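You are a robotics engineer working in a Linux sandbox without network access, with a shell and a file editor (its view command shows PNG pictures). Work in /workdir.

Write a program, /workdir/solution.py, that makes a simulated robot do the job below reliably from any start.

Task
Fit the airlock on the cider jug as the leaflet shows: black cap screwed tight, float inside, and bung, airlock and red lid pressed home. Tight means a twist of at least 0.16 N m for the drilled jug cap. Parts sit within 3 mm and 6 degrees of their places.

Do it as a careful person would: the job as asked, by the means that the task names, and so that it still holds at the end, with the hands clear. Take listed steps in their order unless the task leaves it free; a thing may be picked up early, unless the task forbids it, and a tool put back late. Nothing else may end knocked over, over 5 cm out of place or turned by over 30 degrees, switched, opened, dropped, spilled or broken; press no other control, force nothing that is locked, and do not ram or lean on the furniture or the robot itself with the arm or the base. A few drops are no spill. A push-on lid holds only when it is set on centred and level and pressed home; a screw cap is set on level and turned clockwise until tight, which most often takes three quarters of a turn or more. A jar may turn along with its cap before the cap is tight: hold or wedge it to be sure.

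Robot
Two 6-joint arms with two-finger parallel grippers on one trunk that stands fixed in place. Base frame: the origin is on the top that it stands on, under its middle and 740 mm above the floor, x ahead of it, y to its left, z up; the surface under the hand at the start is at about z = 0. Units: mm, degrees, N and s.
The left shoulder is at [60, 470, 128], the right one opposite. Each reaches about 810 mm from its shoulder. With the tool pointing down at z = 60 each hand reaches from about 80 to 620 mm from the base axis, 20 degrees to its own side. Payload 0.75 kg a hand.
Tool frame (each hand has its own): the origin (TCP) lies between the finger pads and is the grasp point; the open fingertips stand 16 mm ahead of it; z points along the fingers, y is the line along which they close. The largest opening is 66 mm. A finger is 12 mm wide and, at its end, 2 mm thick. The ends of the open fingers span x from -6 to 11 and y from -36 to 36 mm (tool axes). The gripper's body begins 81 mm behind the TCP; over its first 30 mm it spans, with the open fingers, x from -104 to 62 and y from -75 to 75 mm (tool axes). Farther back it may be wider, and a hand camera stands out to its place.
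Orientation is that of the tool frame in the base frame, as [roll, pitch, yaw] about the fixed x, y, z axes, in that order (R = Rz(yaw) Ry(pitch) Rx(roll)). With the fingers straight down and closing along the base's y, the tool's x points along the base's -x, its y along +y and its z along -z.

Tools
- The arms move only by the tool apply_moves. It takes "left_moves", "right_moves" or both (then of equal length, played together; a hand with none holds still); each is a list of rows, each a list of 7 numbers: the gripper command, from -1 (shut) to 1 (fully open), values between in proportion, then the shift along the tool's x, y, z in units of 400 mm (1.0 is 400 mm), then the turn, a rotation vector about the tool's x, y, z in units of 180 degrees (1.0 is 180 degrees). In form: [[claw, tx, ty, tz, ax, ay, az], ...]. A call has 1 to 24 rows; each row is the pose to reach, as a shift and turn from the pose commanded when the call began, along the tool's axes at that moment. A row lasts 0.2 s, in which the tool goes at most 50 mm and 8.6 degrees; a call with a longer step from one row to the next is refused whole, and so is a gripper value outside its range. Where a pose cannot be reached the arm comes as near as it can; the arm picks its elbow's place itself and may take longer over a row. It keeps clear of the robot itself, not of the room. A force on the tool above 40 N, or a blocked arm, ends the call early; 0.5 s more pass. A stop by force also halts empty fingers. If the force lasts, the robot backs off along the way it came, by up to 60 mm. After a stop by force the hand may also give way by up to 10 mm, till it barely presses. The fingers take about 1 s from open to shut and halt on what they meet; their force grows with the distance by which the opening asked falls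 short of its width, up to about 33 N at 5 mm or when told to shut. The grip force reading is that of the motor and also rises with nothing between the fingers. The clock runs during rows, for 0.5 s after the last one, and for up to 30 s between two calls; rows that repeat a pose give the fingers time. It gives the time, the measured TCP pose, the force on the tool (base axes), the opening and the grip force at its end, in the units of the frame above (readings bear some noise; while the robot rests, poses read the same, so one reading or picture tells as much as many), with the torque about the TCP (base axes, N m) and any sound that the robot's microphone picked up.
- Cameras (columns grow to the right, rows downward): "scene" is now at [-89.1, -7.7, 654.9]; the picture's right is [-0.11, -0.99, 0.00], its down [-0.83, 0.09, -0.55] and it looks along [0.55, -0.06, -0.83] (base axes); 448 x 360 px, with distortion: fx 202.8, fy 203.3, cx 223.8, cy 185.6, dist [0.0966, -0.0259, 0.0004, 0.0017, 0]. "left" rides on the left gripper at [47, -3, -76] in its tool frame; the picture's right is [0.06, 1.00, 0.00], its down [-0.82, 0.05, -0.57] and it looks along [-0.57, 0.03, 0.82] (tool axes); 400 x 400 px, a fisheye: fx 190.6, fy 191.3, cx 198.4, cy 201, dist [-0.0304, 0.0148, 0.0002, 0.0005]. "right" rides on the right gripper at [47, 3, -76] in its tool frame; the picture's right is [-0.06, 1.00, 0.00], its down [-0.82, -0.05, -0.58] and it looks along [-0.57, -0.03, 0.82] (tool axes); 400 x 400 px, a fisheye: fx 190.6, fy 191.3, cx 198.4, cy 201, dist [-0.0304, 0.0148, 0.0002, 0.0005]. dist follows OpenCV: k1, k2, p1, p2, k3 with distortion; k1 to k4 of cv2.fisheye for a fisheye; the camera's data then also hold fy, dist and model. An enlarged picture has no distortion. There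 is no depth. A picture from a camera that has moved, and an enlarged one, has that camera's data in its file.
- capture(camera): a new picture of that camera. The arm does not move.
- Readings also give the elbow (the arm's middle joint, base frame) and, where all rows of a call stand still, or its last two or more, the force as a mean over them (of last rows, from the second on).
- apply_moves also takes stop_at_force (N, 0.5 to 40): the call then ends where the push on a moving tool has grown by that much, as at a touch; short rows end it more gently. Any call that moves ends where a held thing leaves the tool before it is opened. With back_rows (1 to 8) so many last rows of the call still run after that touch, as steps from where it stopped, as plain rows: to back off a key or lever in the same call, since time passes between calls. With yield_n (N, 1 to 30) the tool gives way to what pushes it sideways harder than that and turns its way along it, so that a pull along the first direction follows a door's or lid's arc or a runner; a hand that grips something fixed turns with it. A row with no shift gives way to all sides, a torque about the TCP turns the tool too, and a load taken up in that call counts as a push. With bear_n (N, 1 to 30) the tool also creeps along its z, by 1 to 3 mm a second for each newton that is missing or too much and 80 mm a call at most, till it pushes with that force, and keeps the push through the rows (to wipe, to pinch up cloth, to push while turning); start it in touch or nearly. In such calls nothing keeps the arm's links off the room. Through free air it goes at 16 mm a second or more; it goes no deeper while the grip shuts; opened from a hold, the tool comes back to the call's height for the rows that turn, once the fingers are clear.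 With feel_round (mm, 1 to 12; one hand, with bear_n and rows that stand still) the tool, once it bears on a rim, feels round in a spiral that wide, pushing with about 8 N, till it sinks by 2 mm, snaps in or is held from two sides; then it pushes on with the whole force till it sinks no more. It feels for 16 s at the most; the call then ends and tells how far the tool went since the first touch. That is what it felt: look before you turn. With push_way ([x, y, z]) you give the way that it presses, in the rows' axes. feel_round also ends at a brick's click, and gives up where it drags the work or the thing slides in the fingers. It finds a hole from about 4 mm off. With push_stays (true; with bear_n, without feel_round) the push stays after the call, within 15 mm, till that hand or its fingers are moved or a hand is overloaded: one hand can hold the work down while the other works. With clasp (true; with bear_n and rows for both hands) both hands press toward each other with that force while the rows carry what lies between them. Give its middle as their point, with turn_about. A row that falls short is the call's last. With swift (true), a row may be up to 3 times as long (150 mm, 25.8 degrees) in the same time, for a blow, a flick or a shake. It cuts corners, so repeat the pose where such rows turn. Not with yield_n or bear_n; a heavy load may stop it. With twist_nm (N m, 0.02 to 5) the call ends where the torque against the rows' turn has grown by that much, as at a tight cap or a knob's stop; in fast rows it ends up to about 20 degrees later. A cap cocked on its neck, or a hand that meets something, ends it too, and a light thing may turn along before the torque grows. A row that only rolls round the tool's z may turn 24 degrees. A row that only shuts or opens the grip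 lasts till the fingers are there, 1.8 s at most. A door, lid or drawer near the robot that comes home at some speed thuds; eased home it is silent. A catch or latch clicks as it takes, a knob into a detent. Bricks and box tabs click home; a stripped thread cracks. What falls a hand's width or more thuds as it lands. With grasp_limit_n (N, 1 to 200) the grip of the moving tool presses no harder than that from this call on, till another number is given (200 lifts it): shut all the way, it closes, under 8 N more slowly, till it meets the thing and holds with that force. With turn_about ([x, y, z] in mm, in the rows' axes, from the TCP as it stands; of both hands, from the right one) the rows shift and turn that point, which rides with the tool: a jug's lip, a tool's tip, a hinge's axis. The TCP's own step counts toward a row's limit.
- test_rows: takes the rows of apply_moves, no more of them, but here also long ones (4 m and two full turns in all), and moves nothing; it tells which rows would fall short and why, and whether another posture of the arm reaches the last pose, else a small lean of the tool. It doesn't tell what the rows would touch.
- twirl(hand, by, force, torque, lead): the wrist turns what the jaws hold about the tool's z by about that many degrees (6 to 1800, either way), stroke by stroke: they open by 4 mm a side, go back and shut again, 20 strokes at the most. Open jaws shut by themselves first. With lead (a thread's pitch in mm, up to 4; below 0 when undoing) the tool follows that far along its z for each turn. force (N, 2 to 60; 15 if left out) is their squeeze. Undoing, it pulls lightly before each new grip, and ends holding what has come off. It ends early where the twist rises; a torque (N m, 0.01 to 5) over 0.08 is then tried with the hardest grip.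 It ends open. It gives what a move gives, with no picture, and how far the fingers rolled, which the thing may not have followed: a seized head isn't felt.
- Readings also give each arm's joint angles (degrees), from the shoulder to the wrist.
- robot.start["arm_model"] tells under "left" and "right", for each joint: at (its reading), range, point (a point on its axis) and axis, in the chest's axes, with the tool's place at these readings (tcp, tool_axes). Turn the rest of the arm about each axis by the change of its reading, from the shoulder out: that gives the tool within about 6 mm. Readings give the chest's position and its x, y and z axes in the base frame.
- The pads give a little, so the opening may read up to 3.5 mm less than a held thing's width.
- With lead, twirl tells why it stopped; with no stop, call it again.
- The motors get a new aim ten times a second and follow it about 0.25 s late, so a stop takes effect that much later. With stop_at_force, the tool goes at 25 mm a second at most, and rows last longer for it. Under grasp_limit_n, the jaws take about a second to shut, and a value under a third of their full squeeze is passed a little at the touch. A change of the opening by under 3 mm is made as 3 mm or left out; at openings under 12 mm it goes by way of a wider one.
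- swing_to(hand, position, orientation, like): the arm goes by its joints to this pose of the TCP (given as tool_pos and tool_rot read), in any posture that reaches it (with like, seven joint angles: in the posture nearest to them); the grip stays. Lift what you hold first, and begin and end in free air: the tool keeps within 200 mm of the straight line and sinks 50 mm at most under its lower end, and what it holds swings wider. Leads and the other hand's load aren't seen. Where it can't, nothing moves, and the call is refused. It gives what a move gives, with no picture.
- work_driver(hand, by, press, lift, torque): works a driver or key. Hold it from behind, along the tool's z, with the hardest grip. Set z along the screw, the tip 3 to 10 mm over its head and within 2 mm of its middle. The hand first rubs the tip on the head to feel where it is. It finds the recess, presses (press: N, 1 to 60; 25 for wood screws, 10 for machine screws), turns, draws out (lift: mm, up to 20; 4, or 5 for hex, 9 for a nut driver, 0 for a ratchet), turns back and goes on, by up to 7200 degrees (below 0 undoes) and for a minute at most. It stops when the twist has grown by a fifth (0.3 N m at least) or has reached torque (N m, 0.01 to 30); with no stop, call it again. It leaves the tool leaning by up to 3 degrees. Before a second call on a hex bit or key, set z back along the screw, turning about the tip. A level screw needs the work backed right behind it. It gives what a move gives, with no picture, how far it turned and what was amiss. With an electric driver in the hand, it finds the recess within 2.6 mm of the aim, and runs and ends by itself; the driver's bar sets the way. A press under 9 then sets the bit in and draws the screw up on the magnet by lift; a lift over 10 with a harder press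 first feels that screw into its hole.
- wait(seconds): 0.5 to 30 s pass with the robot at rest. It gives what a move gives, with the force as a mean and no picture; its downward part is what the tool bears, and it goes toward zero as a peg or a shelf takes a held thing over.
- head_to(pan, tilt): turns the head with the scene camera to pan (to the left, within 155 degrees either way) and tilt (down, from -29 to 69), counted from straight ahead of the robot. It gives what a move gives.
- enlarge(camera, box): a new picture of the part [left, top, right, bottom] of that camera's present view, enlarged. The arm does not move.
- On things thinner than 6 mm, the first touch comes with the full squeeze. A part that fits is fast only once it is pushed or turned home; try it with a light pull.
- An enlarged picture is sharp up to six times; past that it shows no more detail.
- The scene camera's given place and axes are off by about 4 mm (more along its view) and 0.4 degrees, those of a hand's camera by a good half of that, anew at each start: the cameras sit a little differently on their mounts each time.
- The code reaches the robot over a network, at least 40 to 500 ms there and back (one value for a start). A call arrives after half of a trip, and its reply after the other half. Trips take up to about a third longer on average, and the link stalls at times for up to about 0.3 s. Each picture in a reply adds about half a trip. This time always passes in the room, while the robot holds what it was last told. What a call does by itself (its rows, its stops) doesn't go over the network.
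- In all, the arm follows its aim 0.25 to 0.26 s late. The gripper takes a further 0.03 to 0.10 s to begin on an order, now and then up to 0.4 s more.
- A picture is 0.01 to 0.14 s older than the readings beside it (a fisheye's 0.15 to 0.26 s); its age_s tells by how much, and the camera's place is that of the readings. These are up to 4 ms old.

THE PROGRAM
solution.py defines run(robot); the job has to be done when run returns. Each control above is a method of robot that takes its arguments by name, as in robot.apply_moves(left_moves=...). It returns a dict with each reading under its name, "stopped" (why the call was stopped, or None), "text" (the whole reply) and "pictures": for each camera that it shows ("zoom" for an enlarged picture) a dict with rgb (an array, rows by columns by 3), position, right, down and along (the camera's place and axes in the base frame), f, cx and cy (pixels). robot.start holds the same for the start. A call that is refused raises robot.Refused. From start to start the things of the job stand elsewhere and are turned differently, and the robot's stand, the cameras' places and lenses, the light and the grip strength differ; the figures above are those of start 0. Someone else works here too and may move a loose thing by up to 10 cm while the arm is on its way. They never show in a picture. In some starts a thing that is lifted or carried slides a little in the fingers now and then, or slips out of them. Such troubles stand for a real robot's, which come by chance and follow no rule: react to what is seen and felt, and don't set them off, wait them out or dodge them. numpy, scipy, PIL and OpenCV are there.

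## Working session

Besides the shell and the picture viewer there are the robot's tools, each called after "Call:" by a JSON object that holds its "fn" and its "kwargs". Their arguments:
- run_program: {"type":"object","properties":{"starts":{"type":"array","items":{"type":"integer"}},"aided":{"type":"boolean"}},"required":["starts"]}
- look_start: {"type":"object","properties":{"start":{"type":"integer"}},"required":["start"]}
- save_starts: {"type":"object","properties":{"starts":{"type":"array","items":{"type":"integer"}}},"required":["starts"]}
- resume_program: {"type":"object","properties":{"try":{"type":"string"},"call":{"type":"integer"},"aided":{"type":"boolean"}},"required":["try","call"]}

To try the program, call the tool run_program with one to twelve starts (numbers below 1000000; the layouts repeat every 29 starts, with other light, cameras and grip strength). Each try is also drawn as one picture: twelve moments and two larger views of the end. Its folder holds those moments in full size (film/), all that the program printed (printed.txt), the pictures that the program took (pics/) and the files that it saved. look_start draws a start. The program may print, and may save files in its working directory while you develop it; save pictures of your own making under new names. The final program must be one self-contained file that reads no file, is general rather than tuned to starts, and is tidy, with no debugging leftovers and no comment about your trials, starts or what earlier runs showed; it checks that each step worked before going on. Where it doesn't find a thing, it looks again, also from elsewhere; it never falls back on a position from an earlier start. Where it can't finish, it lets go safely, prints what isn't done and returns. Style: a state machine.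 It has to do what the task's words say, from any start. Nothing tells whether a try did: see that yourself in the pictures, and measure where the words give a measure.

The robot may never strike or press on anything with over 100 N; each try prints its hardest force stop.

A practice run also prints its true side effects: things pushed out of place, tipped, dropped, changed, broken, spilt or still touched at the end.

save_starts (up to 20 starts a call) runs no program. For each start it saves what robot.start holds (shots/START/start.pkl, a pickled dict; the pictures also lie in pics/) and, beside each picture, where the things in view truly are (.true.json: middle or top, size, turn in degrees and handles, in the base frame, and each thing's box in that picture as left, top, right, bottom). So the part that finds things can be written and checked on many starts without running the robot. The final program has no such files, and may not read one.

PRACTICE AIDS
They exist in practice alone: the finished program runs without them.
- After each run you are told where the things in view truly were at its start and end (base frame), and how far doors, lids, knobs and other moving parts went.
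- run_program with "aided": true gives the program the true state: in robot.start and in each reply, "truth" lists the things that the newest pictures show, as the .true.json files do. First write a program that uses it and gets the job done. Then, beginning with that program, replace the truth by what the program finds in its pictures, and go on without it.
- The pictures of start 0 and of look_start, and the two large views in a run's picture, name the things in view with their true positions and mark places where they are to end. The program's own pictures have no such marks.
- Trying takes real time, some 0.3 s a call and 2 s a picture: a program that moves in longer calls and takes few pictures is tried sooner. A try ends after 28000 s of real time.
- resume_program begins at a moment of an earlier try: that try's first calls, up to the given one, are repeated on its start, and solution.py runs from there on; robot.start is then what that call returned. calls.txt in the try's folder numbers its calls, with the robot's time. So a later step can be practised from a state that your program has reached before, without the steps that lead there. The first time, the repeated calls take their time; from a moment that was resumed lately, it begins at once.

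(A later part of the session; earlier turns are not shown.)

```bash
cd /workdir && cat dev.py exp_dev.py ed.py dv.py fits.py tr.py t2.py; ls runs | tail -40; ls runs/019* | head -40; nproc; free -g
```

```text
"""development harness: logging, overlays, truth survey, checkpoints"""
import sys,pickle,time,os
import airlock
from dv import *
LINES=[]
def LOG(t,loud=False):
    LINES.append(t)
    if loud: print(t)
class Spy:
    def __init__(s,robot,n=0):
        s.r=robot;s.start=robot.start;s.Refused=robot.Refused;s.n=n;s.log=[];s.truth={};s.note(robot.start)
    def note(s,rep):
        for t in rep.get('truth') or []:
            o=s.truth.get(t['name'])
            if o and t['name']!='scrumpy bottle' and (t['centre'][2]<130 and o['centre'][2]<130 and abs(t['centre'][2]-o['centre'][2])<3 and norm(np.array(t['centre'])-o['centre'])>12): LOG(f"   MOVED c{s.n} {t['name']} {o['centre']}->{t['centre']}",True)
            s.truth[t['name']]=t
        if rep.get('clock') is not None: s.clock=rep['clock']
    def __getattr__(s,name):
        f=getattr(s.r,name)
        def g(**k):
            rep=f(**k);s.n+=1;s.note(rep)
            s.log.append((s.n,name,k,{a:b for a,b in rep.items() if a not in('pictures','text')}))
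            if rep.get('stopped'): LOG(f'   !! call {s.n} stopped: '+str(rep['stopped']),True)
            if rep.get('heard'): LOG(f"   !! call {s.n} heard {rep['heard']}",rep['heard']!='snap')
            return rep
        return g
FITS=[];SPY=[None]
def shape_name(shape):
    for t in [JUG,*PARTS]:
        if t.shape is shape: return t.name
    return 'neck' if shape is IN_STACK[JUG] else 'crown' if shape is IN_STACK[FLOAT] else 'other'
_locate=View.locate
def locate(self,shape,guess,reach,tilt,covers=(),**k):
    T,q=_locate(self,shape,guess,reach,tilt,covers,**k)
    d=put(T,shape.middle*UP)[0]-put(guess,shape.middle*UP)[0]
    if SPY[0] is not None:
        LOG(f'   fit#{len(FITS)} c{SPY[0].n} {shape_name(shape)} q={q:.2f} shift {d.round(1)} tilt {np.degrees(T[:3,2]-guess[:3,2]).round(1)}')
        FITS.append(dict(n=SPY[0].n,pic=self.picture,camera=self.camera,name=shape_name(shape),guess=guess,T=T,q=q,reach=reach,tilt=tilt,squash=k.get('squash',1),covers=[(shape_name(a),b) for a,b in covers]))
    return T,q
View.locate=locate
def save(job):
    pickle.dump(dict(fits=FITS,calls=job.robot.log,maps=MAPS,watch=WATCH),open('log.pkl','wb'));open('log.txt','w').write('\n'.join(LINES)+'\n')
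MAPS=[]
_find=Map.find
def find(self,thing):
    w=_find(self,thing)
    if SPY[0] is not None:
        if not MAPS or MAPS[-1][0] is not self.view.picture: MAPS.append((self.view.picture,self.view.camera,dict(SPY[0].truth)))
        LOG(f"   map#{len(MAPS)-1} {thing.name} {None if w is None else (put(w,thing.shape.middle*UP)[0].round(),w[:3,2].round(1))}")
    return w
Map.find=find
_gained=Map.gained
WATCH=[]
def gained(self,colour,earlier,spot,reach):
    g=_gained(self,colour,earlier,spot,reach)
    if SPY[0] is not None:
        LOG(f'   watch#{len(WATCH)} c{SPY[0].n} {g:.2f}');WATCH.append((self.view.picture,len(MAPS)-1,spot,SPY[0].truth.get('cider jug')))
    return g
Map.gained=gained
STATES=[]
def instrument(job):
    import inspect as I
    src=I.getsource(Job);names=[l.split('def ')[1].split('(')[0] for l in src[src.index('# the states'):].split('\n') if l.startswith('    def ') and l.endswith('(self):')]
    def wrap(name,f):
        def g(s):
            a=s.arm
            checkpoint(s,name)
            LOG(f"> {name:9s} {s.part.name[-4:]} {a.side[0]} c{s.robot.n} t{s.robot.clock:.0f} gap {a.gap} F {a.force} q {a.joints.round(0)}"+(f" off {(a.tool@s.held-s.goal)[:3,3].round(1)}" if s.held is not None and s.goal is not None else ''))
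            try: r=f(s)
            except Exception as e:
                LOG(f'   TROUBLE {name} c{s.robot.n}: {e!r}');raise
            finally:
                if name=='inspect': LOG(f'   proud {s.proud:.1f}')
                if name=='screw': LOG(f'   twists {len(s.twists)} {np.round(s.twists[-6:],2)} proud {s.proud:.1f}')
            return r
        return g
    for n in names: setattr(Job,n,wrap(n,getattr(Job,n)))
class Pickler(pickle.Pickler):
    def persistent_id(s,o):
        if isinstance(o,Spy): return 'spy'
        if isinstance(o,Thing): return o.name
def checkpoint(job,state):
    with open(f'cp_{job.robot.n:03d}_{state}.pkl','wb') as f: Pickler(f).dump((job.__dict__,state,job.robot.n,job.robot.start,job.robot.truth))
def restore(cls,robot,path):
    spy=Spy(robot);SPY[0]=spy
    class U(pickle.Unpickler):
        def persistent_load(s,i): return spy if i=='spy' else {t.name:t for t in [JUG,BLOCK,*PARTS]}[i]
    job=cls.__new__(cls);job.__dict__,state,spy.n,spy.start,spy.truth=U(open(path,'rb')).load()
    return job,state
def truth_survey(job):
    for n,t in job.robot.truth.items():
        if n in NAMES and NAMES[n] not in job.done:
            T=truepose(t);th=NAMES[n];job.where[th]=job.surveyed[th]=resting(th,put(T,th.shape.middle*UP)[0],T[:3,2])
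    job.clutter=[]
    for n,t in job.robot.truth.items():
        c=np.array(t['centre'])
        if n=='airlock block': job.clutter.append((c[0],c[1],48,26))
        if n=='scrumpy bottle': job.clutter.append((c[0],c[1],40,250))
        if n=='leaflet':
            R=about('z',t['yaw'])
            for a in np.arange(-180,181,45): job.clutter+=[(*(c+R@[a,-56,0])[:2],42,110),(*(c+R@[a,0,0])[:2],50,265)]
import sys; sys.path.insert(0,'/workdir')
from dev import *
def run(robot):
    job=Job(Spy(robot));SPY[0]=job.robot
    instrument(job)
    try: job.run()
    finally: save(job)
def sub(p,pairs):
    s=open(p).read()
    for a,b in pairs:
        assert s.count(a)==1,(p,a,s.count(a))
        s=s.replace(a,b)
    open(p,'w').write(s)
def between(p,a,b,new):
    s=open(p).read();i=s.index(a);j=s.index(b,i) if b else len(s)
    open(p,'w').write(s[:i]+new+s[j:])
from airlock import *
from lm import load,grid as tiles
import time,pickle,sys,glob
np.set_printoptions(precision=2,suppress=True,linewidth=220)
def draw(view,items,scale=1.5,covers=(),gamma=.8):
    im=cv2.resize((255*(view.rgb/255)**gamma).astype(np.uint8),None,fx=scale,fy=scale,interpolation=cv2.INTER_CUBIC)
    for i,(shape,T) in enumerate(items):
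        P,U,N=view.outline(shape,T,[*covers,*items[:i],*items[i+1:]] if not isinstance(shape,Wire) else (),6)
        for u in U: cv2.circle(im,tuple(int(k) for k in np.round((u+.5)*scale-.5)),1,[(0,255,0),(0,0,255),(255,0,255)][i%3],-1)
    return im
def label(im,t):
    cv2.putText(im,t,(4,16),0,.5,(0,0,0),3);cv2.putText(im,t,(4,16),0,.5,(255,255,0),1);return im
NAMES={'cider jug':JUG,'drilled jug cap':CAP,'rubber bung':BUNG,'airlock':AIRLOCK,'airlock float':FLOAT,'airlock lid':LID}
def truepose(t):
    R=about('z',t['yaw'])@about('y',-t['tilt']) if t['tilt']>20 else np.eye(3)
    return pose(np.array(t['centre'])-R[:,2]*t['size'][2]/2,R)
from dv import *
SH={t.name:t.shape for t in [JUG,*PARTS]};SH['neck']=IN_STACK[JUG];SH['crown']=IN_STACK[FLOAT]
def show(run,idx=None,cols=5,scale=.95,out='pics/m.png'):
    F=load(run)['fits'];ims=[]
    for i in (idx if idx is not None else range(len(F))):
        f=F[i];v=View(f['pic'],f['camera'])
        ims.append(label(draw(v,[(SH[f['name']],f['T'])] if f['name'] in SH else [],scale,[(SH[a],b) for a,b in f['covers']]),f"#{i} c{f['n']} {f['name']} {f['q']:.2f}"))
    tiles(ims,cols,out)
if __name__=='__main__':
    show(sys.argv[1],eval(sys.argv[2]) if len(sys.argv)>2 else None,*[eval(a) for a in sys.argv[3:]])
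from dv import *
r=sys.argv[1];a,b=int(sys.argv[2]),int(sys.argv[3])
L=load(r)['calls']
for n,name,k,rep in L:
    if not a<=n<=b: continue
    s='left' if 'left_moves' in k or k.get('camera')=='left' or k.get('hand')=='left' else 'right'
    if name in('enlarge','capture'): print(n,name,k);continue
    rows=np.array(k.get(s+'_moves',[[0]*7]))
    q=np.array(rep[s+'_joint angles'])
    print(n,name[:5],s[0],f"t{rep['clock']:.1f}",len(rows),'last',(rows[-1,1:4]*400).round(1),(rows[-1,4:]*180).round(1),'gap',rep.get(s+'_opening'),'pos',rep.get(s+'_tool_pos'),'q',q[[0,1,3,4,5,6]],'F',rep[s+'_wrist_force'])
from dev import *
from sv0 import data
class R:
    Refused=Exception
sel=eval(sys.argv[1]) if len(sys.argv)>1 else range(29)
for n,P,T in data():
    s=n%29
    if s not in sel: continue
    r=R();r.start=pickle.load(open(f'shots/{s}/start.pkl','rb'))
    job=Job(r);job.park=lambda a:0;job.views=lambda:[stitched(P[1:])];job.survey();out=[];t=time.process_time()
    for p in PARTS:
        try: job.plan()
        except Trouble: out.append('-------');job.done.append(p);continue
        c=job.way.cost;job.grip=job.way.grip;job.stopover=job.way.stopover
        out.append(f'{job.arm.side[0]} {c:4.1f} {'N' if job.way.opening<job.wide else 'p'}{np.degrees(np.arccos(-job.grip[2,2])):.0f} '+('' if job.stopover is None else f'R{job.stopover[:2,3].round()}'))
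        job.done.append(p);job.where.pop(p)
    print(s,' | '.join(out),round(time.process_time()-t,1),flush=True)
015_start123
015_start124
015_start125
015_start126
015_start127
016_start128
016_start129
016_start130
016_start131
016_start132
016_start133
016_start134
016_start135
016_start136
017_start137
017_start138
017_start139
017_start140
017_start141
017_start142
017_start143
017_start144
018_start1
018_start15
018_start25
018_start3
018_start4
018_start7
019_start1
019_start145
019_start147
019_start150
019_start151
019_start153
019_start154
019_start155
019_start156
019_start157
019_start158
019_start25
runs/019_start1:
calls.txt
cp_000_survey.pkl
film.png
log.txt
printed.txt
solution.py

runs/019_start145:
calls.txt
cp_000_survey.pkl
film.png
log.txt
printed.txt
solution.py

runs/019_start147:
calls.txt
cp_000_survey.pkl
cp_011_pick.pkl
cp_011_plan.pkl
cp_089_screw.pkl
cp_098_regrip.pkl
cp_106_screw.pkl
cp_130_regrip.pkl
cp_162_regrip.pkl
cp_174_inspect.pkl
cp_226_press.pkl
cp_232_inspect.pkl
cp_234_pick.pkl
cp_234_plan.pkl
cp_252_survey.pkl
cp_260_carry.pkl
cp_260_plan.pkl
cp_283_press.pkl
cp_288_inspect.pkl
cp_330_let_in.pkl
cp_332_inspect.pkl
cp_379_press.pkl
cp_384_inspect.pkl
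2
               total        used        free      shared  buff/cache   available
Mem:               3           0           1           0           2           3
Swap:              0           0           0
```

```bash
cd /workdir && du -sh runs pics shots; find runs -name "*.pkl" -size +200k | xargs ls -la | head -60; for d in runs/019*; do echo $d $(ls $d | wc -l); done; ls pics | head -50; cat lm.py sv0.py; ls shots/0 shots/0/pics
```

```text
5.0G	runs
53M	pics
61M	shots
-rw-r--r-- 1 agent agent 22763208 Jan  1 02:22 runs/007_start1/log.pkl
-rw-r--r-- 1 agent agent  9189549 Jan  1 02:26 runs/008_start0/log.pkl
-rw-r--r-- 1 agent agent  9188374 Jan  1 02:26 runs/008_start1/log.pkl
-rw-r--r-- 1 agent agent  9185905 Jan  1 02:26 runs/008_start18/log.pkl
-rw-r--r-- 1 agent agent  9180352 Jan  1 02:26 runs/008_start5/log.pkl
-rw-r--r-- 1 agent agent  9182042 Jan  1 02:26 runs/008_start7/log.pkl
-rw-r--r-- 1 agent agent  9188273 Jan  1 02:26 runs/008_start8/log.pkl
-rw-r--r-- 1 agent agent   207468 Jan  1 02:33 runs/009_start1/log.pkl
-rw-r--r-- 1 agent agent   292758 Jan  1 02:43 runs/010_start0/log.pkl
-rw-r--r-- 1 agent agent   288877 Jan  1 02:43 runs/010_start7/log.pkl
-rw-r--r-- 1 agent agent  1459847 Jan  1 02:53 runs/011_start8/cp_004_pick.pkl
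-rw-r--r-- 1 agent agent  1459688 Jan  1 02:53 runs/011_start8/cp_004_plan.pkl
-rw-r--r-- 1 agent agent  1461884 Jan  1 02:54 runs/011_start8/cp_017_carry.pkl
-rw-r--r-- 1 agent agent  1462389 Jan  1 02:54 runs/011_start8/cp_019_set_on.pkl
-rw-r--r-- 1 agent agent  1461278 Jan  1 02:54 runs/011_start8/cp_040_screw.pkl
-rw-r--r-- 1 agent agent  5721526 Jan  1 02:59 runs/011_start8/log.pkl
-rw-r--r-- 1 agent agent  1462420 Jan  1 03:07 runs/012_start1/cp_012_pick.pkl
-rw-r--r-- 1 agent agent  1462249 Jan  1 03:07 runs/012_start1/cp_012_plan.pkl
-rw-r--r-- 1 agent agent  1463332 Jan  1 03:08 runs/012_start1/cp_024_carry.pkl
-rw-r--r-- 1 agent agent  1463545 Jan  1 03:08 runs/012_start1/cp_026_set_on.pkl
-rw-r--r-- 1 agent agent  1462559 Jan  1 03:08 runs/012_start1/cp_046_screw.pkl
-rw-r--r-- 1 agent agent  3484001 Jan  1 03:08 runs/012_start1/log.pkl
-rw-r--r-- 1 agent agent  3375017 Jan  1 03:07 runs/012_start1/tiles.pkl
-rw-r--r-- 1 agent agent  1462376 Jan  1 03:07 runs/012_start25/cp_012_pick.pkl
-rw-r--r-- 1 agent agent  1462205 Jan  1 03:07 runs/012_start25/cp_012_plan.pkl
-rw-r--r-- 1 agent agent  1463397 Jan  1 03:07 runs/012_start25/cp_024_carry.pkl
-rw-r--r-- 1 agent agent  1463614 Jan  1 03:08 runs/012_start25/cp_026_set_on.pkl
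-rw-r--r-- 1 agent agent  1462491 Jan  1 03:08 runs/012_start25/cp_047_screw.pkl
-rw-r--r-- 1 agent agent  1462387 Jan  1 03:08 runs/012_start25/cp_057_regrip.pkl
-rw-r--r-- 1 agent agent  1462837 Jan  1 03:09 runs/012_start25/cp_064_screw.pkl
-rw-r--r-- 1 agent agent  1462592 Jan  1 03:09 runs/012_start25/cp_079_regrip.pkl
-rw-r--r-- 1 agent agent  1463074 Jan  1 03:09 runs/012_start25/cp_083_screw.pkl
-rw-r--r-- 1 agent agent  1462802 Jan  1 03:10 runs/012_start25/cp_097_regrip.pkl
-rw-r--r-- 1 agent agent  1463316 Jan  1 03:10 runs/012_start25/cp_104_screw.pkl
-rw-r--r-- 1 agent agent  1463011 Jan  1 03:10 runs/012_start25/cp_118_regrip.pkl
-rw-r--r-- 1 agent agent  1463566 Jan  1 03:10 runs/012_start25/cp_125_screw.pkl
-rw-r--r-- 1 agent agent  1463206 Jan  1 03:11 runs/012_start25/cp_138_inspect.pkl
-rw-r--r-- 1 agent agent  1464356 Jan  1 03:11 runs/012_start25/cp_140_pick.pkl
-rw-r--r-- 1 agent agent  1464356 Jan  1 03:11 runs/012_start25/cp_140_plan.pkl
-rw-r--r-- 1 agent agent  7088772 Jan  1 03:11 runs/012_start25/log.pkl
-rw-r--r-- 1 agent agent  3374837 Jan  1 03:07 runs/012_start25/tiles.pkl
-rw-r--r-- 1 agent agent  1461786 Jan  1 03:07 runs/012_start3/cp_012_pick.pkl
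-rw-r--r-- 1 agent agent  1461615 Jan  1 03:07 runs/012_start3/cp_012_plan.pkl
-rw-r--r-- 1 agent agent  1462710 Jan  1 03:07 runs/012_start3/cp_024_carry.pkl
-rw-r--r-- 1 agent agent  1463220 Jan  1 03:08 runs/012_start3/cp_027_set_on.pkl
-rw-r--r-- 1 agent agent  1462228 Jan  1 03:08 runs/012_start3/cp_048_screw.pkl
-rw-r--r-- 1 agent agent  1462075 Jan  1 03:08 runs/012_start3/cp_056_regrip.pkl
-rw-r--r-- 1 agent agent  1462524 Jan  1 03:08 runs/012_start3/cp_063_screw.pkl
-rw-r--r-- 1 agent agent  3998777 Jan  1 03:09 runs/012_start3/log.pkl
-rw-r--r-- 1 agent agent  3374856 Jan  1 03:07 runs/012_start3/tiles.pkl
-rw-r--r-- 1 agent agent  1460707 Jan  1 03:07 runs/012_start8/cp_012_pick.pkl
-rw-r--r-- 1 agent agent  1460536 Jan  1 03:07 runs/012_start8/cp_012_plan.pkl
-rw-r--r-- 1 agent agent  1461896 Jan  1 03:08 runs/012_start8/cp_025_carry.pkl
-rw-r--r-- 1 agent agent  1462400 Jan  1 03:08 runs/012_start8/cp_027_set_on.pkl
-rw-r--r-- 1 agent agent  1461296 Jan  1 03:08 runs/012_start8/cp_042_screw.pkl
-rw-r--r-- 1 agent agent  1461383 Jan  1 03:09 runs/012_start8/cp_054_regrip.pkl
-rw-r--r-- 1 agent agent  1461719 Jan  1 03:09 runs/012_start8/cp_059_screw.pkl
-rw-r--r-- 1 agent agent  1461665 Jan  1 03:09 runs/012_start8/cp_078_regrip.pkl
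-rw-r--r-- 1 agent agent  1462008 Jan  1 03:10 runs/012_start8/cp_085_screw.pkl
-rw-r--r-- 1 agent agent  1461950 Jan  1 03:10 runs/012_start8/cp_101_regrip.pkl
runs/019_start1 6
runs/019_start145 6
runs/019_start147 27
runs/019_start150 6
runs/019_start151 6
runs/019_start153 6
runs/019_start154 6
runs/019_start155 6
runs/019_start156 56
runs/019_start157 39
runs/019_start158 6
runs/019_start25 6
a.png
b.png
c.png
m.png
m1.png
m2.png
mos0.png
mos12.png
mos18.png
mos24.png
mos6.png
p.png
r1.png
r2.png
r3.png
scenes0.png
scenes1.png
scenes2.png
import pickle,sys,numpy as np
from PIL import Image
def grid(ims,cols,out='pics/m.png',scale=1):
    w=max(i.shape[1] for i in ims);h=max(i.shape[0] for i in ims)
    M=Image.new('RGB',(w*cols,h*((len(ims)+cols-1)//cols)))
    for k,i in enumerate(ims): M.paste(Image.fromarray(i),(w*(k%cols),h*(k//cols)))
    if scale!=1: M=M.resize((int(M.width*scale),int(M.height*scale)),Image.LANCZOS)
    M.save(out)
def load(r): return pickle.load(open(r+'/log.pkl','rb'))
from dv import *
def data():
    for r in sorted(glob.glob('runs/01[567]_start*')):
        P,T=pickle.load(open(r+'/tiles.pkl','rb'));yield int(r.split('start')[1]),P,T
def mosaic(tiles):
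    f=np.mean([t['f'] for t in tiles])
    corners=np.array([(np.array(c)-[t['cx'],t['cy']])*f/t['f'] for t in tiles for c in((0,0),t['rgb'].shape[1::-1])])
    low=corners.min(0);size=tuple((corners.max(0)-low).astype(int))
    rgb=np.zeros((size[1],size[0],3),np.uint8)
    for t in tiles:
        s=f/t['f'];M=np.array([[s,0,-low[0]-s*t['cx']],[0,s,-low[1]-s*t['cy']]])
        cv2.warpAffine(t['rgb'],M,size,rgb,cv2.INTER_LINEAR,cv2.BORDER_TRANSPARENT)
    return dict(tiles[0],rgb=rgb,f=f,cx=-low[0],cy=-low[1])
if __name__=='__main__':
    ims=[]
    for n,P,T in data():
        m=mosaic(P[1:]);print(n,P[0]['f'],m['rgb'].shape,np.median(m['rgb'][300:600,400:900].reshape(-1,3),0));ims.append(label(m['rgb'].copy(),str(n)))
    for k in range(0,29,6): tiles(ims[k:k+6],2,f'pics/mos{k}.png',.75)
shots/0:
pics
start.pkl

shots/0/pics:
000_left.json
000_left.png
000_left.true.json
000_right.json
000_right.png
000_right.true.json
000_scene.json
000_scene.png
000_scene.true.jsonxargs: ls: terminated by signal 13
```

```bash
cd /workdir && cat runs/019_start153/printed.txt; cat runs/019_start153/log.txt | head -150
```

```text
   MOVED c12 cider jug [356.0, -164.0, 116.0]->[320.0, -205.0, 116.0]
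pick: the jug has been moved
   MOVED c14 cider jug [320.0, -206.0, 116.0]->[309.0, -219.0, 116.0]
   !! call 181 heard pop
   !! call 231 heard thud
inspect: the airlock is not where it was
inspect: the airlock is not where it was
inspect: the airlock is not where it was
inspect: the airlock is not where it was
inspect: the airlock is not where it was
inspect: the airlock is not where it was
inspect: the airlock is not where it was
inspect: the airlock is not where it was
inspect: the airlock is not where it was
Not fitted: airlock, float, red lid.
> survey     cap l c0 t0 gap 66.0 F [0.8 0.6 0.2] q [-61.  21.  49.  -0. 112. -60.]
   map#0 jug (array([ 368., -160.,  116.]), array([0., 0., 1.]))
   map#0 airlock (array([167.,  55.,  18.]), array([0.7, 0.7, 0. ]))
   map#0 black cap (array([262., 147.,   8.]), array([0., 0., 1.]))
   map#0 red lid (array([  92., -228.,    6.]), array([0., 0., 1.]))
   map#0 float (array([128., -94.,  18.]), array([0., 0., 1.]))
   map#0 block (array([192., -67.,   0.]), array([0., 0., 1.]))
   map#0 bung (array([ 80., 181.,  13.]), array([0., 0., 1.]))
> plan       cap l c11 t10 gap 66.0 F [ 3.  -0.2  5.3] q [ 30. -35.  95.  -0. 105.  -0.]
> pick       cap r c11 t10 gap 66.0 F [ 4.1 -0.6  6.2] q [-29. -35.  95.  -0. 105.   0.]
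   MOVED c12 cider jug [356.0, -164.0, 116.0]->[320.0, -205.0, 116.0]
   watch#0 c13 0.98
   TROUBLE pick c13: Trouble('the jug has been moved')
> back_off   cap r c13 t18 gap 66.0 F [-0.9 -6.2 -3.1] q [ 69.  -5.  96. -37.  81.  11.]
   MOVED c14 cider jug [320.0, -206.0, 116.0]->[309.0, -219.0, 116.0]
> survey     cap r c16 t21 gap 62.0 F [-2.6 -6.3 -4.3] q [ 69.  -5.  91. -36.  85.   8.]
   map#1 jug (array([ 320., -217.,  116.]), array([0., 0., 1.]))
   map#1 airlock (array([167.,  56.,  18.]), array([0.7, 0.7, 0. ]))
   map#1 black cap (array([262., 147.,   8.]), array([0., 0., 1.]))
   map#1 red lid (array([  93., -228.,    6.]), array([0., 0., 1.]))
   map#1 float (array([128., -94.,  18.]), array([0., 0., 1.]))
   map#1 block (array([193., -67.,   0.]), array([0., 0., 1.]))
   map#1 bung (array([ 80., 181.,  13.]), array([0., 0., 1.]))
> plan       cap r c24 t26 gap 62.0 F [3.7 0.  4.1] q [-30. -34.  95.  -0. 105.  -0.]
> pick       cap r c24 t26 gap 62.0 F [3.7 0.  4.1] q [-30. -34.  95.  -0. 105.  -0.]
   watch#1 c26 0.32
   watch#2 c28 0.01
   watch#3 c30 0.00
   watch#4 c32 0.00
   fit#0 c35 black cap q=0.95 shift [ 10.5 -17.7  -5.9] tilt [-0.6  1.8 -0. ]
   fit#1 c38 black cap q=0.94 shift [-1.1 -0.   0.1] tilt [-1.   0.9 -0. ]
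   fit#2 c45 black cap q=0.90 shift [-0.2  0.5  0.1] tilt [-0.3  0.4 -0. ]
> carry      cap r c45 t50 gap 40.7 F [ 0.9  0.9 -5.1] q [ 74.  40.  66. -14.  44.  22.]
   watch#5 c47 0.07
   fit#3 c49 neck q=0.66 shift [-7.6  6.9  1. ] tilt [-0.3  0.2 -0. ]
> set_on     cap r c49 t56 gap 40.7 F [4.8 2.7 3.7] q [ 29. -16. 104.  27.  73. -56.] off [ 7.2 -4.6 43.6]
   fit#4 c50 black cap q=0.88 shift [-0.  -0.  -0.1] tilt [ 0.1 -0.   0. ]
   fit#5 c52 neck q=0.71 shift [-0.3  0.   0.9] tilt [-0.7  0.1 -0. ]
   fit#6 c53 black cap q=0.88 shift [-0.  0. -0.] tilt [-0. -0.  0.]
   fit#7 c56 neck q=0.70 shift [0.1 0.8 0.1] tilt [-0.1  0.3 -0. ]
> screw      cap r c64 t69 gap 40.7 F [-2.1 -4.8  8.2] q [ 30. -16. 111.  29.  67. -59.] off [ 0.2 -1.   8.1]
   twists 10 [0.2  0.11 0.16 0.22 0.16 0.14] proud 7.2
> regrip     cap r c77 t85 gap 62.5 F [-4.3 -8.4 -4.7] q [ 59.  13.  71. -30. 119. 120.]
   fit#8 c80 black cap q=0.86 shift [-0.2 -0.5  0.2] tilt [-0.1  0.1 -0. ]
> screw      cap r c85 t100 gap 40.5 F [ 4.1  5.6 -0.3] q [  45.   -0.   87.   -1.   96. -157.] off [ 0.3 -0.9  7.6]
   twists 31 [0.13 0.13 0.18 0.15 0.16 0.14] proud 3.4
> regrip     cap r c109 t130 gap 62.0 F [-5.9 -5.4 -4.1] q [ 44.  -0.  83.  -0. 100. 157.]
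   fit#9 c112 black cap q=0.86 shift [ 0.  -0.6  0.7] tilt [-0.1  0.1 -0. ]
> screw      cap r c117 t147 gap 41.6 F [6.  6.4 1.4] q [  44.   -0.   88.   -0.   95. -157.] off [-0.2  0.2  4.2]
   twists 49 [0.15 0.03 0.13 0.32 0.49 0.61] proud -0.2
> inspect    cap r c138 t173 gap 62.0 F [-4.5 -4.8 -5.1] q [ 44.   0.  83.  -0.  99. 111.]
   fit#10 c140 black cap q=0.90 shift [0.8 1.  0.6] tilt [-0.9  0.1 -0. ]
   proud 0.4
> plan      bung r c140 t178 gap 62.0 F [-3.3 -4.  -2.6] q [ 29. -17. 106.  28.  73. -56.]
> pick      bung r c140 t178 gap 62.0 F [-3.3 -4.  -2.6] q [ 29. -17. 106.  28.  73. -56.]
   watch#6 c142 0.19
   watch#7 c144 0.11
   fit#11 c146 bung q=0.85 shift [ 5.1 -2.7 -0.1] tilt [-0.5 -0.1 -0. ]
   fit#12 c148 bung q=0.80 shift [-0.4 -0.4 -0.2] tilt [-0.1 -0.3 -0. ]
   fit#13 c155 bung q=0.85 shift [-0.4 -0.4 -0.2] tilt [ 0.5 -0.5 -0. ]
> carry     bung r c155 t194 gap 19.4 F [ 0.3 -0.7 -4. ] q [ 82.  40.  66.  26.  44. -44.] off [-238.3  394.7 -163.4]
   fit#14 c157 black cap q=0.90 shift [-2.3 -0.7 -0.3] tilt [-0.3  0.1 -0. ]
> set_on    bung r c157 t198 gap 19.4 F [ 0.6  1.7 -3.4] q [ 23.  -6.  94.  39.  92. -88.] off [ 1.4  0.9 34.2]
   fit#15 c158 bung q=0.80 shift [-0.1  0.3 -0.2] tilt [-0.1  0.4 -0. ]
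   fit#16 c160 black cap q=0.90 shift [0.4 1.3 0. ] tilt [-0.1  0.2 -0. ]
   fit#17 c161 bung q=0.83 shift [ 0.  -0.1  0. ] tilt [ 0.1 -0.   0. ]
   fit#18 c166 black cap q=0.91 shift [-0.  -0.3  0.6] tilt [-0.3  0.5 -0. ]
> press     bung r c178 t217 gap 24.4 F [-0.2  0.5 10. ] q [ 23.  -6. 102.  40.  86. -93.] off [0.  1.  0.4]
   !! call 180 heard snap
   !! call 181 heard pop
> inspect   bung r c183 t223 gap 47.3 F [ 0.1 -0.6 -4.4] q [ 23.  -7.  96.  39.  90. -90.]
   fit#19 c185 bung q=0.82 shift [-0.4 -0.9  1.7] tilt [-0.3  0.9 -0. ]
   proud 2.3
> plan      lock r c185 t224 gap 47.3 F [-3.2 -1.4 -4.3] q [ 23.  -7.  95.  39.  91. -89.]
> pick      lock r c185 t224 gap 47.3 F [-3.2 -1.4 -4.3] q [ 23.  -7.  95.  39.  91. -89.]
   watch#8 c187 0.15
   watch#9 c189 0.21
   watch#10 c191 0.15
   watch#11 c193 0.21
   fit#20 c195 airlock q=0.74 shift [ 6.6 -0.8 -3.9] tilt [ 0.6 -0.6 -0. ]
   fit#21 c197 airlock q=0.86 shift [-1.  -1.1  2.1] tilt [ 0.3 -0.3  1.3]
   fit#22 c202 airlock q=0.83 shift [-1.5 -2.9 -0. ] tilt [ 0.4 -0.4  1.9]
> carry     lock r c202 t238 gap 33.9 F [ 1.2  1.9 -5.1] q [70. 46. 49. 16. 91. 20.] off [-182.1  232.5 -158.5]
   watch#12 c204 0.06
   watch#13 c206 0.12
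   fit#23 c208 bung q=0.88 shift [-2.2  2.   1.2] tilt [-0.2  0.1 -0. ]
> set_on    lock r c208 t246 gap 33.9 F [7.2 2.  1.3] q [  11.   -5.  104.   76.   99. -102.] off [ 3.5 -3.5 43.9]
   fit#24 c209 airlock q=0.76 shift [ 0.7 -2.4  0.7] tilt [-0.8  3.5 -0.1]
   fit#25 c212 bung q=0.87 shift [-0.8  0.9 -0.1] tilt [-0.1  0.2 -0. ]
   fit#26 c213 airlock q=0.76 shift [ 1.3 -3.6 -5.1] tilt [-0.3 -0.4 -0. ]
   fit#27 c218 bung q=0.86 shift [ 0.4 -0.6  0.6] tilt [-0.2  0.5 -0. ]
> press     lock r c226 t262 gap 33.9 F [-4.9 -0.7  5. ] q [  12.   -4.  111.   79.   97. -110.] off [ 0.3 -0.3 12.8]
   !! call 228 heard snap
   !! call 231 heard thud
> inspect   lock r c231 t268 gap 55.9 F [ 0.1  0.8 -4.5] q [ 12.  -6. 101.  80.  99. -99.]
   fit#28 c233 airlock q=0.38 shift [-1.6  3.3 -1.3] tilt [-0.  0. -0.]
   TROUBLE inspect c233: Trouble('the airlock is not where it was')
   proud 11.3
> back_off  lock r c233 t269 gap 55.9 F [1.9 1.1 3.2] q [  12.   -6.  102.   80.   99. -100.]
> survey    lock r c235 t272 gap 55.9 F [ 0.5 -0.5 -4.4] q [ 12.  -6.  91.  81. 101. -89.]
   map#2 jug (array([ 321., -218.,  116.]), array([0., 0., 1.]))
   map#2 red lid (array([  93., -228.,    6.]), array([0., 0., 1.]))
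   map#2 float (array([128., -94.,  18.]), array([0., 0., 1.]))
   map#2 block (array([193., -67.,   0.]), array([0., 0., 1.]))
> plan      lock r c243 t279 gap 55.9 F [ 3.2 -1.3  3.8] q [-30. -35.  95.   0. 105.  -1.]
> inspect   lock r c243 t279 gap 55.9 F [ 3.2 -1.3  3.8] q [-30. -35.  95.   0. 105.  -1.]
   fit#29 c245 airlock q=0.35 shift [7.  4.1 3.7] tilt [ 0.1  0.2 -0. ]
   TROUBLE inspect c245: Trouble('the airlock is not where it was')
   proud 11.3
> back_off  lock r c245 t287 gap 55.9 F [ 1.  -1.6  3.8] q [  11.   -6.  103.   80.   99. -100.]
> survey    lock r c247 t290 gap 55.9 F [ 0.1  1.2 -5. ] q [ 11.  -6.  92.  80. 101. -89.]
   map#3 jug (array([ 320., -220.,  116.]), array([0., 0., 1.]))
   map#3 red lid (array([  93., -228.,    6.]), array([0., 0., 1.]))
   map#3 float (array([128., -94.,  18.]), array([0., 0., 1.]))
   map#3 block (array([193., -67.,   0.]), array([0., 0., 1.]))
> plan      lock r c255 t296 gap 55.9 F [1.9 0.2 2.8] q [-30. -35.  96.   0. 105.  -0.]
> inspect   lock r c255 t296 gap 55.9 F [1.9 0.2 2.8] q [-30. -35.  96.   0. 105.  -0.]
   fit#30 c257 airlock q=0.35 shift [ 2.2 14.  -1.7] tilt [ 0.1  0.1 -0. ]
   TROUBLE inspect c257: Trouble('the airlock is not where it was')
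   proud 11.3
> back_off  lock r c257 t304 gap 55.9 F [ 0.4 -1.7  2.8] q [  10.   -6.  103.   79.  100. -101.]
> survey    lock r c259 t308 gap 55.9 F [-0.2  0.6 -2.8] q [ 10.  -6.  92.  80. 102. -90.]
   map#4 jug (array([ 320., -217.,  116.]), array([0., 0., 1.]))
   map#4 red lid (array([  93., -228.,    6.]), array([0., 0., 1.]))
   map#4 float (array([128., -94.,  18.]), array([0., 0., 1.]))
   map#4 block (array([192., -67.,   0.]), array([0., 0., 1.]))
> plan      lock r c267 t314 gap 55.9 F [ 2.5 -0.7  4.6] q [-30. -34.  95.   0. 105.  -0.]
> inspect   lock r c267 t314 gap 55.9 F [ 2.5 -0.7  4.6] q [-30. -34.  95.   0. 105.  -0.]
   fit#31 c269 airlock q=0.39 shift [ 1.7  6.6 -5.7] tilt [-0.1 -0.1 -0. ]
   TROUBLE inspect c269: Trouble('the airlock is not where it was')
   proud 11.3
> back_off  lock r c269 t322 gap 55.9 F [ 1.6 -0.8  2.3] q [  11.   -6.  103.   80.   99. -101.]
> survey    lock r c271 t325 gap 55.9 F [ 0.1  0.5 -3.4] q [ 11.  -6.  91.  81. 101. -90.]
   map#5 jug (array([ 319., -216.,  116.]), array([0., 0., 1.]))
   map#5 red lid (array([  93., -228.,    6.]), array([0., 0., 1.]))
   map#5 float (array([128., -94.,  18.]), array([0., 0., 1.]))
   map#5 block (array([192., -67.,   0.]), array([0., 0., 1.]))
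> plan      lock r c279 t331 gap 55.9 F [ 3.  -0.1  5.7] q [-30. -35.  95.   0. 105.  -1.]
> inspect   lock r c279 t331 gap 55.9 F [ 3.  -0.1  5.7] q [-30. -35.  95.   0. 105.  -1.]
   fit#32 c281 airlock q=0.32 shift [ 2.8 11.5 -0.4] tilt [ 0.2  0.  -0. ]
   TROUBLE inspect c281: Trouble('the airlock is not where it was')
   proud 11.3
> back_off  lock r c281 t340 gap 55.9 F [ 0.6 -0.8  3. ] q [  11.   -6.  103.   79.  100. -101.]
> survey    lock r c283 t343 gap 55.9 F [-1.3 -0.1 -4.2] q [ 11.  -6.  91.  80. 102. -89.]
   map#6 jug (array([ 319., -216.,  116.]), array([0., 0., 1.]))
   map#6 red lid (array([  93., -228.,    6.]), array([0., 0., 1.]))
   map#6 float (array([128., -94.,  18.]), array([0., 0., 1.]))
   map#6 block (array([192., -67.,   0.]), array([0., 0., 1.]))
> plan      lock r c291 t349 gap 55.9 F [ 2.9 -0.7  3.8] q [-30. -35.  95.   0. 105.  -0.]
> inspect   lock r c291 t349 gap 55.9 F [ 2.9 -0.7  3.8] q [-30. -35.  95.   0. 105.  -0.]
```

```bash
cd /workdir && for d in runs/018* runs/019*; do echo "== $d"; grep -h -E "^> (press|let_in|tamp)|heard|^   proud|TROUBLE|MOVED" $d/log.txt | sed -E 's/ q \[[^]]*\]//; s/  +/ /g' | cut -c1-100 | tr '\n' ';' | cut -c1-1100; echo; done; ls -la runs/018*/log.pkl runs/019*/log.pkl; df -h /workdir | tail -1
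```

```text
== runs/018_start1
 MOVED c12 cider jug [323.0, 226.0, 116.0]->[385.0, 197.0, 116.0]; TROUBLE carry c26: Trouble('the jug is not where it was'); proud 0.3;> press bung l c187 t234 gap 24.1 F [-1.2 3. 10.2] off [-0.1 -0.1 2. ]; !! call 189 heard snap; proud 0.9;> press lock l c233 t290 gap 33.8 F [ 0.6 -0.7 9. ] off [ 0.6 -0.9 1.4]; !! call 236 heard snap; proud -0.4;> let_in loat l c280 t343 gap 23.0 F [ 4.7 -3.2 4.4] off [ 0.7 0.9 27.5]; TROUBLE inspect c284: Trouble('the float is not home'); proud 3.5; TROUBLE inspect c296: Trouble('the float is not home'); proud 15.5; TROUBLE inspect c308: Trouble('the float is not home'); proud 15.9; TROUBLE inspect c320: Trouble('the float is not where it was'); proud 15.9; TROUBLE inspect c332: Trouble('the float is not where it was'); proud 15.9; TROUBLE inspect c344: Trouble('the float is not home'); proud 15.5; TROUBLE inspect c356: Trouble('the float is not where it was'); proud 15.5; TROUBLE inspect c368: Trouble('the float is not home'); proud 16.4; TROUBLE inspect c380: Trouble('the float is not where it was'); proud 16.4;

== runs/018_start15
 TROUBLE set_on c51: Trouble('the jug is not where it was'); proud -3.4;> press bung l c269 t314 gap 24.1 F [ 1.6 -5.4 8.8] off [ 0.3 -1.2 1.4]; !! call 271 heard snap; proud 0.3; TROUBLE plan c276: Trouble('no hand can bring the airlock to the jug');> press lock l c324 t377 gap 34.7 F [ 1. -1.7 6.5] off [-0.1 -1.1 2.1]; !! call 326 heard snap; proud 0.2;> let_in loat r c367 t426 gap 22.8 F [ 4.2 10.1 4.6] off [-0.2 0.6 28. ]; proud -0.5;> press lid r c407 t467 gap 41.1 F [ -2.7 -10.1 -4.1] off [-0.2 0.7 1.8]; !! call 410 heard snap; proud 0.1;

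== runs/018_start25
 MOVED c12 cider jug [246.0, 326.0, 116.0]->[194.0, 248.0, 116.0]; TROUBLE pick c12: Trouble('the hand was stopped on its way'); proud -0.2;> press bung l c167 t212 gap 26.0 F [0.6 2.2 5. ] off [ 0.3 -0.7 2.1]; !! call 169 heard snap; proud 0.8;> press lock r c234 t284 gap 34.0 F [2. 6.9 5.5] off [0.1 0.5 6.3]; !! call 236 heard snap; proud -0.0;> let_in loat l c285 t347 gap 23.0 F [ 3. -2. 5.] off [ 0.4 0.2 26.2]; proud 0.3; MOVED c302 airlock lid [111.0, -303.0, 62.0]->[291.0, -3.0, 62.0];> press lid l c363 t443 gap 41.2 F [ 0. -0.3 6.7] off [0.4 0. 2.1]; !! call 366 heard snap; proud -0.2;

== runs/018_start3
 proud -2.4;> press bung l c230 t278 gap 24.1 F [-9.5 12. -3.7] off [-0.7 -0.1 1.3];> tamp bung l c240 t290 gap 47.0 F [-8.6 9.5 -6. ]; !! call 252 heard snap; proud -0.3;> press lock r c295 t351 gap 33.9 F [ 5.9 11.3 3.3] off [0.1 0.2 1.9]; !! call 298 heard snap; proud 0.7;> let_in loat l c340 t404 gap 23.2 F [ 3.7 -4.8 0.8] off [-1.3 1.4 23.3]; proud -0.5;> press lid r c380 t450 gap 40.6 F [0.7 2.5 7.3] off [0.1 0.6 0.2]; !! call 381 heard snap; proud -0.7;

== runs/018_start4
 proud -0.3;> press bung r c242 t356 gap 24.0 F [-1.2 -0.2 5. ] off [0.1 0.5 2. ]; !! call 245 heard snap; proud 0.8; MOVED c251 airlock [249.0, 6.0, 18.0]->[205.0, 29.0, 18.0]; MOVED c252 airlock [205.0, 29.0, 18.0]->[179.0, 33.0, 18.0]; TROUBLE pick c252: Trouble('the airlock is not where it was');> press lock r c296 t435 gap 34.0 F [1.2 1.4 5.8] off [0.6 0. 1.7]; !! call 298 heard snap; proud 0.6;> let_in loat r c336 t492 gap 23.5 F [3.9 2.4 0.5] off [-1.1 -0.8 24.1]; proud -1.9;> press lid r c366 t533 gap 40.8 F [-6.7 -3.4 -3.1] off [0.1 0.4 1.2]; !! call 368 heard snap; proud -0.2;

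== runs/018_start7
 proud -2.1;> press bung l c175 t289 gap 24.1 F [-5. -1.1 10.4] off [-1.2 -0.2 1.4]; !! call 177 heard snap; proud 0.2;> press lock l c220 t359 gap 33.8 F [1.5 0. 5.1] off [0.4 0.1 1.7]; !! call 223 heard snap; proud -0.1;> let_in loat l c263 t423 gap 23.2 F [ 2.9 -4.3 1.8] off [ 0.2 0.8 22.2]; proud -1.4;> press lid l c301 t479 gap 40.8 F [-1.9 3. -3.4] off [0.2 0.4 0.7]; !! call 304 heard snap; proud -0.8;

== runs/019_start1
 proud 0.2;> press bung l c186 t230 gap 24.1 F [0.5 2.6 8.1] off [-0.1 -0.6 1.5]; !! call 188 heard snap; proud 0.1;> press lock l c289 t326 gap 33.8 F [ 2.4 -5.1 5.3] off [-0.7 -0.2 4.7]; !! call 292 heard snap; proud -0.0;> let_in loat l c355 t394 gap 22.7 F [ 2.4 -0.2 5. ] off [-0.4 0.5 25.4]; proud 1.3; MOVED c375 airlock lid [287.0, -357.0, 61.0]->[428.0, 19.0, 60.0]; MOVED c377 airlock lid [429.0, 19.0, 60.0]->[401.0, 87.0, 62.0]; MOVED c379 airlock lid [401.0, 88.0, 62.0]->[395.0, 101.0, 64.0];> press lid l c448 t499 gap 41.0 F [-0.7 2.3 4. ] off [-0.2 -0.4 2.4]; !! call 451 heard snap; proud -0.4;

== runs/019_start145
 proud 0.5;> press bung l c203 t228 gap 24.7 F [ 2.7 -2. 7.3] off [ 0.7 -0.4 1.8]; !! call 206 heard snap; proud 0.4;> press lock r c252 t280 gap 33.8 F [-1.2 -2.1 5.9] off [ 0.3 0.2 -0.4]; !! call 254 heard snap; proud 0.1;> let_in loat l c305 t337 gap 22.4 F [ 3.8 -4.5 4.6] off [ 0.3 -0.5 30.3]; proud 1.1;> press lid l c348 t376 gap 41.1 F [-4.7 2.5 -1.5] off [-0.1 -0. 2.5]; !! call 351 heard snap; proud 0.0;

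== runs/019_start147
 proud 0.1;> press bung l c226 t294 gap 23.9 F [-3.8 8.9 -0.7] off [-0.5 -0.5 1.6]; !! call 229 heard snap; proud 0.2; TROUBLE carry c250: Trouble('the jug has been moved');> press lock r c283 t372 gap 34.1 F [2.8 4.9 6.7] off [ 1.3 -0.3 2.2]; !! call 285 heard snap; proud 0.3;> let_in loat r c330 t431 gap 22.9 F [ 4.9 10.6 5.7] off [ 1.5 -0.1 23.6]; proud -0.4;> press lid r c379 t486 gap 40.9 F [-0.7 -2.1 2.8] off [-0.2 0.2 1.6]; !! call 381 heard snap; proud -0.6;

== runs/019_start150
 TROUBLE set_on c49: Trouble('the jug is not where it was'); proud 0.9;> press bung l c220 t293 gap 23.9 F [ 4.4 -7.2 0.5] off [0.8 0.4 0.9]; !! call 224 heard snap; proud 1.0; MOVED c232 airlock [334.0, -287.0, 18.0]->[336.0, -342.0, 18.0]; MOVED c233 airlock [336.0, -342.0, 18.0]->[337.0, -383.0, 18.0]; TROUBLE pick c233: Trouble('the airlock is not where it was');> press lock r c277 t373 gap 33.8 F [-1.2 1. 8.7] off [ 0.4 0.2 14.6]; !! call 280 heard snap; proud 0.9;> let_in loat r c341 t445 gap 23.4 F [1.8 4.4 4.7] off [-0.8 1. 24. ]; proud 2.7;> press lid r c383 t495 gap 41.0 F [-1.4 0.1 7.9] off [ 0.1 -0.3 1.1]; !! call 386 heard snap; proud -0.7;

== runs/019_start151
 proud -1.1;> press bung l c241 t281 gap 24.2 F [ 4.6 -2.9 7.6] off [1.4 0.4 1.6]; !! call 243 heard snap; proud 0.6; TROUBLE set_on c273: Trouble('the bung is not where it was');> press lock r c312 t373 gap 33.8 F [0.7 2.7 6.5] off [0.1 0.1 2.1]; !! call 315 heard snap; proud 0.3;> let_in loat l c369 t437 gap 23.4 F [ 5.3 -8.2 5.7] off [ 0.6 -0.4 24.1]; proud 0.9;> press lid l c415 t481 gap 40.8 F [ 0.3 -1.3 8.2] off [ 0.6 -0.5 1.5]; !! call 417 heard snap; proud 0.9;

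== runs/019_start153
 MOVED c12 cider jug [356.0, -164.0, 116.0]->[320.0, -205.0, 116.0]; TROUBLE pick c13: Trouble('the jug has been moved'); MOVED c14 cider jug [320.0, -206.0, 116.0]->[309.0, -219.0, 116.0]; proud 0.4;> press bung r c178 t217 gap 24.4 F [-0.2 0.5 10. ] off [0. 1. 0.4]; !! call 180 heard snap; !! call 181 heard pop; proud 2.3;> press lock r c226 t262 gap 33.9 F [-4.9 -0.7 5. ] off [ 0.3 -0.3 12.8]; !! call 228 heard snap; !! call 231 heard thud; TROUBLE inspect c233: Trouble('the airlock is not where it was'); proud 11.3; TROUBLE inspect c245: Trouble('the airlock is not where it was'); proud 11.3; TROUBLE inspect c257: Trouble('the airlock is not where it was'); proud 11.3; TROUBLE inspect c269: Trouble('the airlock is not where it was'); proud 11.3; TROUBLE inspect c281: Trouble('the airlock is not where it was'); proud 11.3; TROUBLE inspect c293: Trouble('the airlock is not where it was'); proud 11.3; TROUBLE inspect c305: Trouble('the airlock is not where it was'); proud 11.3; TROUBLE inspect c317: Trouble('the airlock is not where it was'); proud 11.3; TROUBLE inspect c329: Troubl

== runs/019_start154
 MOVED c16 drilled jug cap [273.0, 351.0, 8.0]->[338.0, 338.0, 8.0]; TROUBLE pick c17: Trouble('the black cap is not where it was'); proud -0.5;> press bung l c214 t273 gap 24.1 F [-2.2 8.3 -1. ] off [ 0. -0. 1.5]; !! call 216 heard snap; proud 0.4;> press lock r c263 t334 gap 34.2 F [3.5 4.1 6.4] off [ 1. -0.5 1.3]; !! call 266 heard snap; proud 0.2;> let_in loat r c330 t402 gap 23.5 F [-0.8 -1.3 1.6] off [ 1.3 -1. 22.9]; proud 2.6;> press lid r c379 t451 gap 41.2 F [-4.4 -9.7 -1.6] off [0.2 0.3 2. ]; !! call 381 heard snap; proud 0.0;

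== runs/019_start155
 proud 0.1; MOVED c162 rubber bung [117.0, -41.0, 13.0]->[173.0, -30.0, 14.0]; TROUBLE pick c162: Trouble('the bung is not where it was'); TROUBLE pick c184: Trouble('the bung is not where it was'); TROUBLE pick c206: Trouble('the bung is not where it was'); TROUBLE pick c228: Trouble('the bung is not where it was'); TROUBLE pick c268: Trouble('the bung is not where it was'); TROUBLE pick c290: Trouble('the bung is not where it was'); TROUBLE pick c312: Trouble('the bung is not where it was'); TROUBLE pick c334: Trouble('the bung is not where it was'); TROUBLE pick c356: Trouble('the bung is not where it was');

== runs/019_start156
 proud 0.9;> press bung l c247 t278 gap 24.0 F [-3. 3.1 6.2] off [ 0.1 -0.1 0.8]; !! call 250 heard snap; proud 0.7; MOVED c258 airlock [159.0, 8.0, 18.0]->[210.0, 19.0, 18.0]; TROUBLE pick c260: Trouble('the airlock is not where it was');> press lock l c330 t366 gap 34.0 F [ 2.9 -3.6 9. ] off [ 1.3 -0.3 1.1]; !! call 332 heard snap; proud 0.5;> let_in loat l c381 t416 gap 23.0 F [ 8.7 -7.8 5.1] off [ 1. 0.2 25.1]; proud 0.9; MOVED c405 airlock lid [322.0, -55.0, 60.0]->[308.0, -9.0, 61.0];> press lid l c472 t510 gap 40.8 F [1.6 0.1 9. ] off [-0.1 -0.1 0.3]; !! call 474 heard snap; proud -0.5;

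== runs/019_start157
 proud 0.6;> press bung r c246 t313 gap 23.9 F [ 0.7 -0.4 7.4] off [ 0.8 -0.1 1.6]; !! call 248 heard snap; proud 0.4;> press lock r c314 t375 gap 33.8 F [ 0.8 -2.3 2.5] off [ 0.4 -0.1 1.3]; !! call 317 heard snap; proud -0.1; MOVED c325 airlock float [141.0, -211.0, 18.0]->[149.0, -181.0, 18.0]; MOVED c326 airlock float [149.0, -181.0, 18.0]->[157.0, -152.0, 18.0]; MOVED c327 airlock float [157.0, -152.0, 18.0]->[165.0, -120.0, 18.0]; TROUBLE pick c328: Trouble('the float is not where it was');> let_in loat r c374 t443 gap 23.0 F [8.2 8.6 5.9] off [ 0.5 -0.4 21.7]; proud 1.6;> press lid r c423 t493 gap 41.4 F [1.6 1.4 6.2] off [-0.1 0.4 0.9]; !! call 424 heard snap; proud 0.3;

== runs/019_start158
 MOVED c20 drilled jug cap [148.0, 185.0, 8.0]->[179.0, 224.0, 8.0]; MOVED c21 drilled jug cap [179.0, 224.0, 8.0]->[209.0, 262.0, 8.0]; TROUBLE pick c24: Trouble('the black cap is not where it was'); proud 0.7; TROUBLE set_on c280: Trouble('the bung does not go in');> press bung l c312 t462 gap 24.2 F [-3.5 -0.2 10.4] off [ 0.2 -0.5 1.5]; !! call 314 heard snap; proud 0.3;> press lock l c428 t615 gap 33.8 F [ 1.4 -5. 9.5] off [ 0.6 -0.6 2. ]; !! call 430 heard snap; proud 0.1;> let_in loat l c485 t694 gap 23.2 F [ 5.5 -4.3 5.3] off [ 0.2 -0.3 20.8]; proud 1.8;> press lid l c532 t755 gap 41.2 F [ 0.2 -1.7 7.3] off [-0.3 -0.4 1.1]; !! call 534 heard snap; proud -1.6;

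== runs/019_start25
 proud 2.3;> press bung l c208 t233 gap 25.8 F [ 4.7 -2.2 3.5] off [-0.6 0.1 2.8]; !! call 212 heard snap; proud 0.7; MOVED c232 airlock [281.0, -355.0, 70.0]->[236.0, 98.0, 69.0];> press lock l c306 t342 gap 33.8 F [ 1.1 -2.2 6.7] off [-0.4 -0.7 1.5]; !! call 309 heard snap; proud 0.4;> let_in loat l c358 t400 gap 23.0 F [ 3.1 -1.7 4.2] off [-0.5 0.5 24.6]; proud 0.6;> press lid l c455 t513 gap 40.8 F [-3. 0.8 6.1] off [-1.1 -0.1 5.4]; !! call 459 heard snap; proud -0.4;

-rw-r--r-- 1 agent agent 39057663 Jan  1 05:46 runs/018_start15/log.pkl
-rw-r--r-- 1 agent agent 35140469 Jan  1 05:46 runs/018_start25/log.pkl
-rw-r--r-- 1 agent agent 30385345 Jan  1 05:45 runs/018_start3/log.pkl
-rw-r--r-- 1 agent agent 38439062 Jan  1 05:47 runs/018_start4/log.pkl
-rw-r--r-- 1 agent agent 26878823 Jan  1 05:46 runs/018_start7/log.pkl
/dev/vda        252G  6.5G   75G   8% /ls: cannot access 'runs/019*/log.pkl': No such file or directory
```

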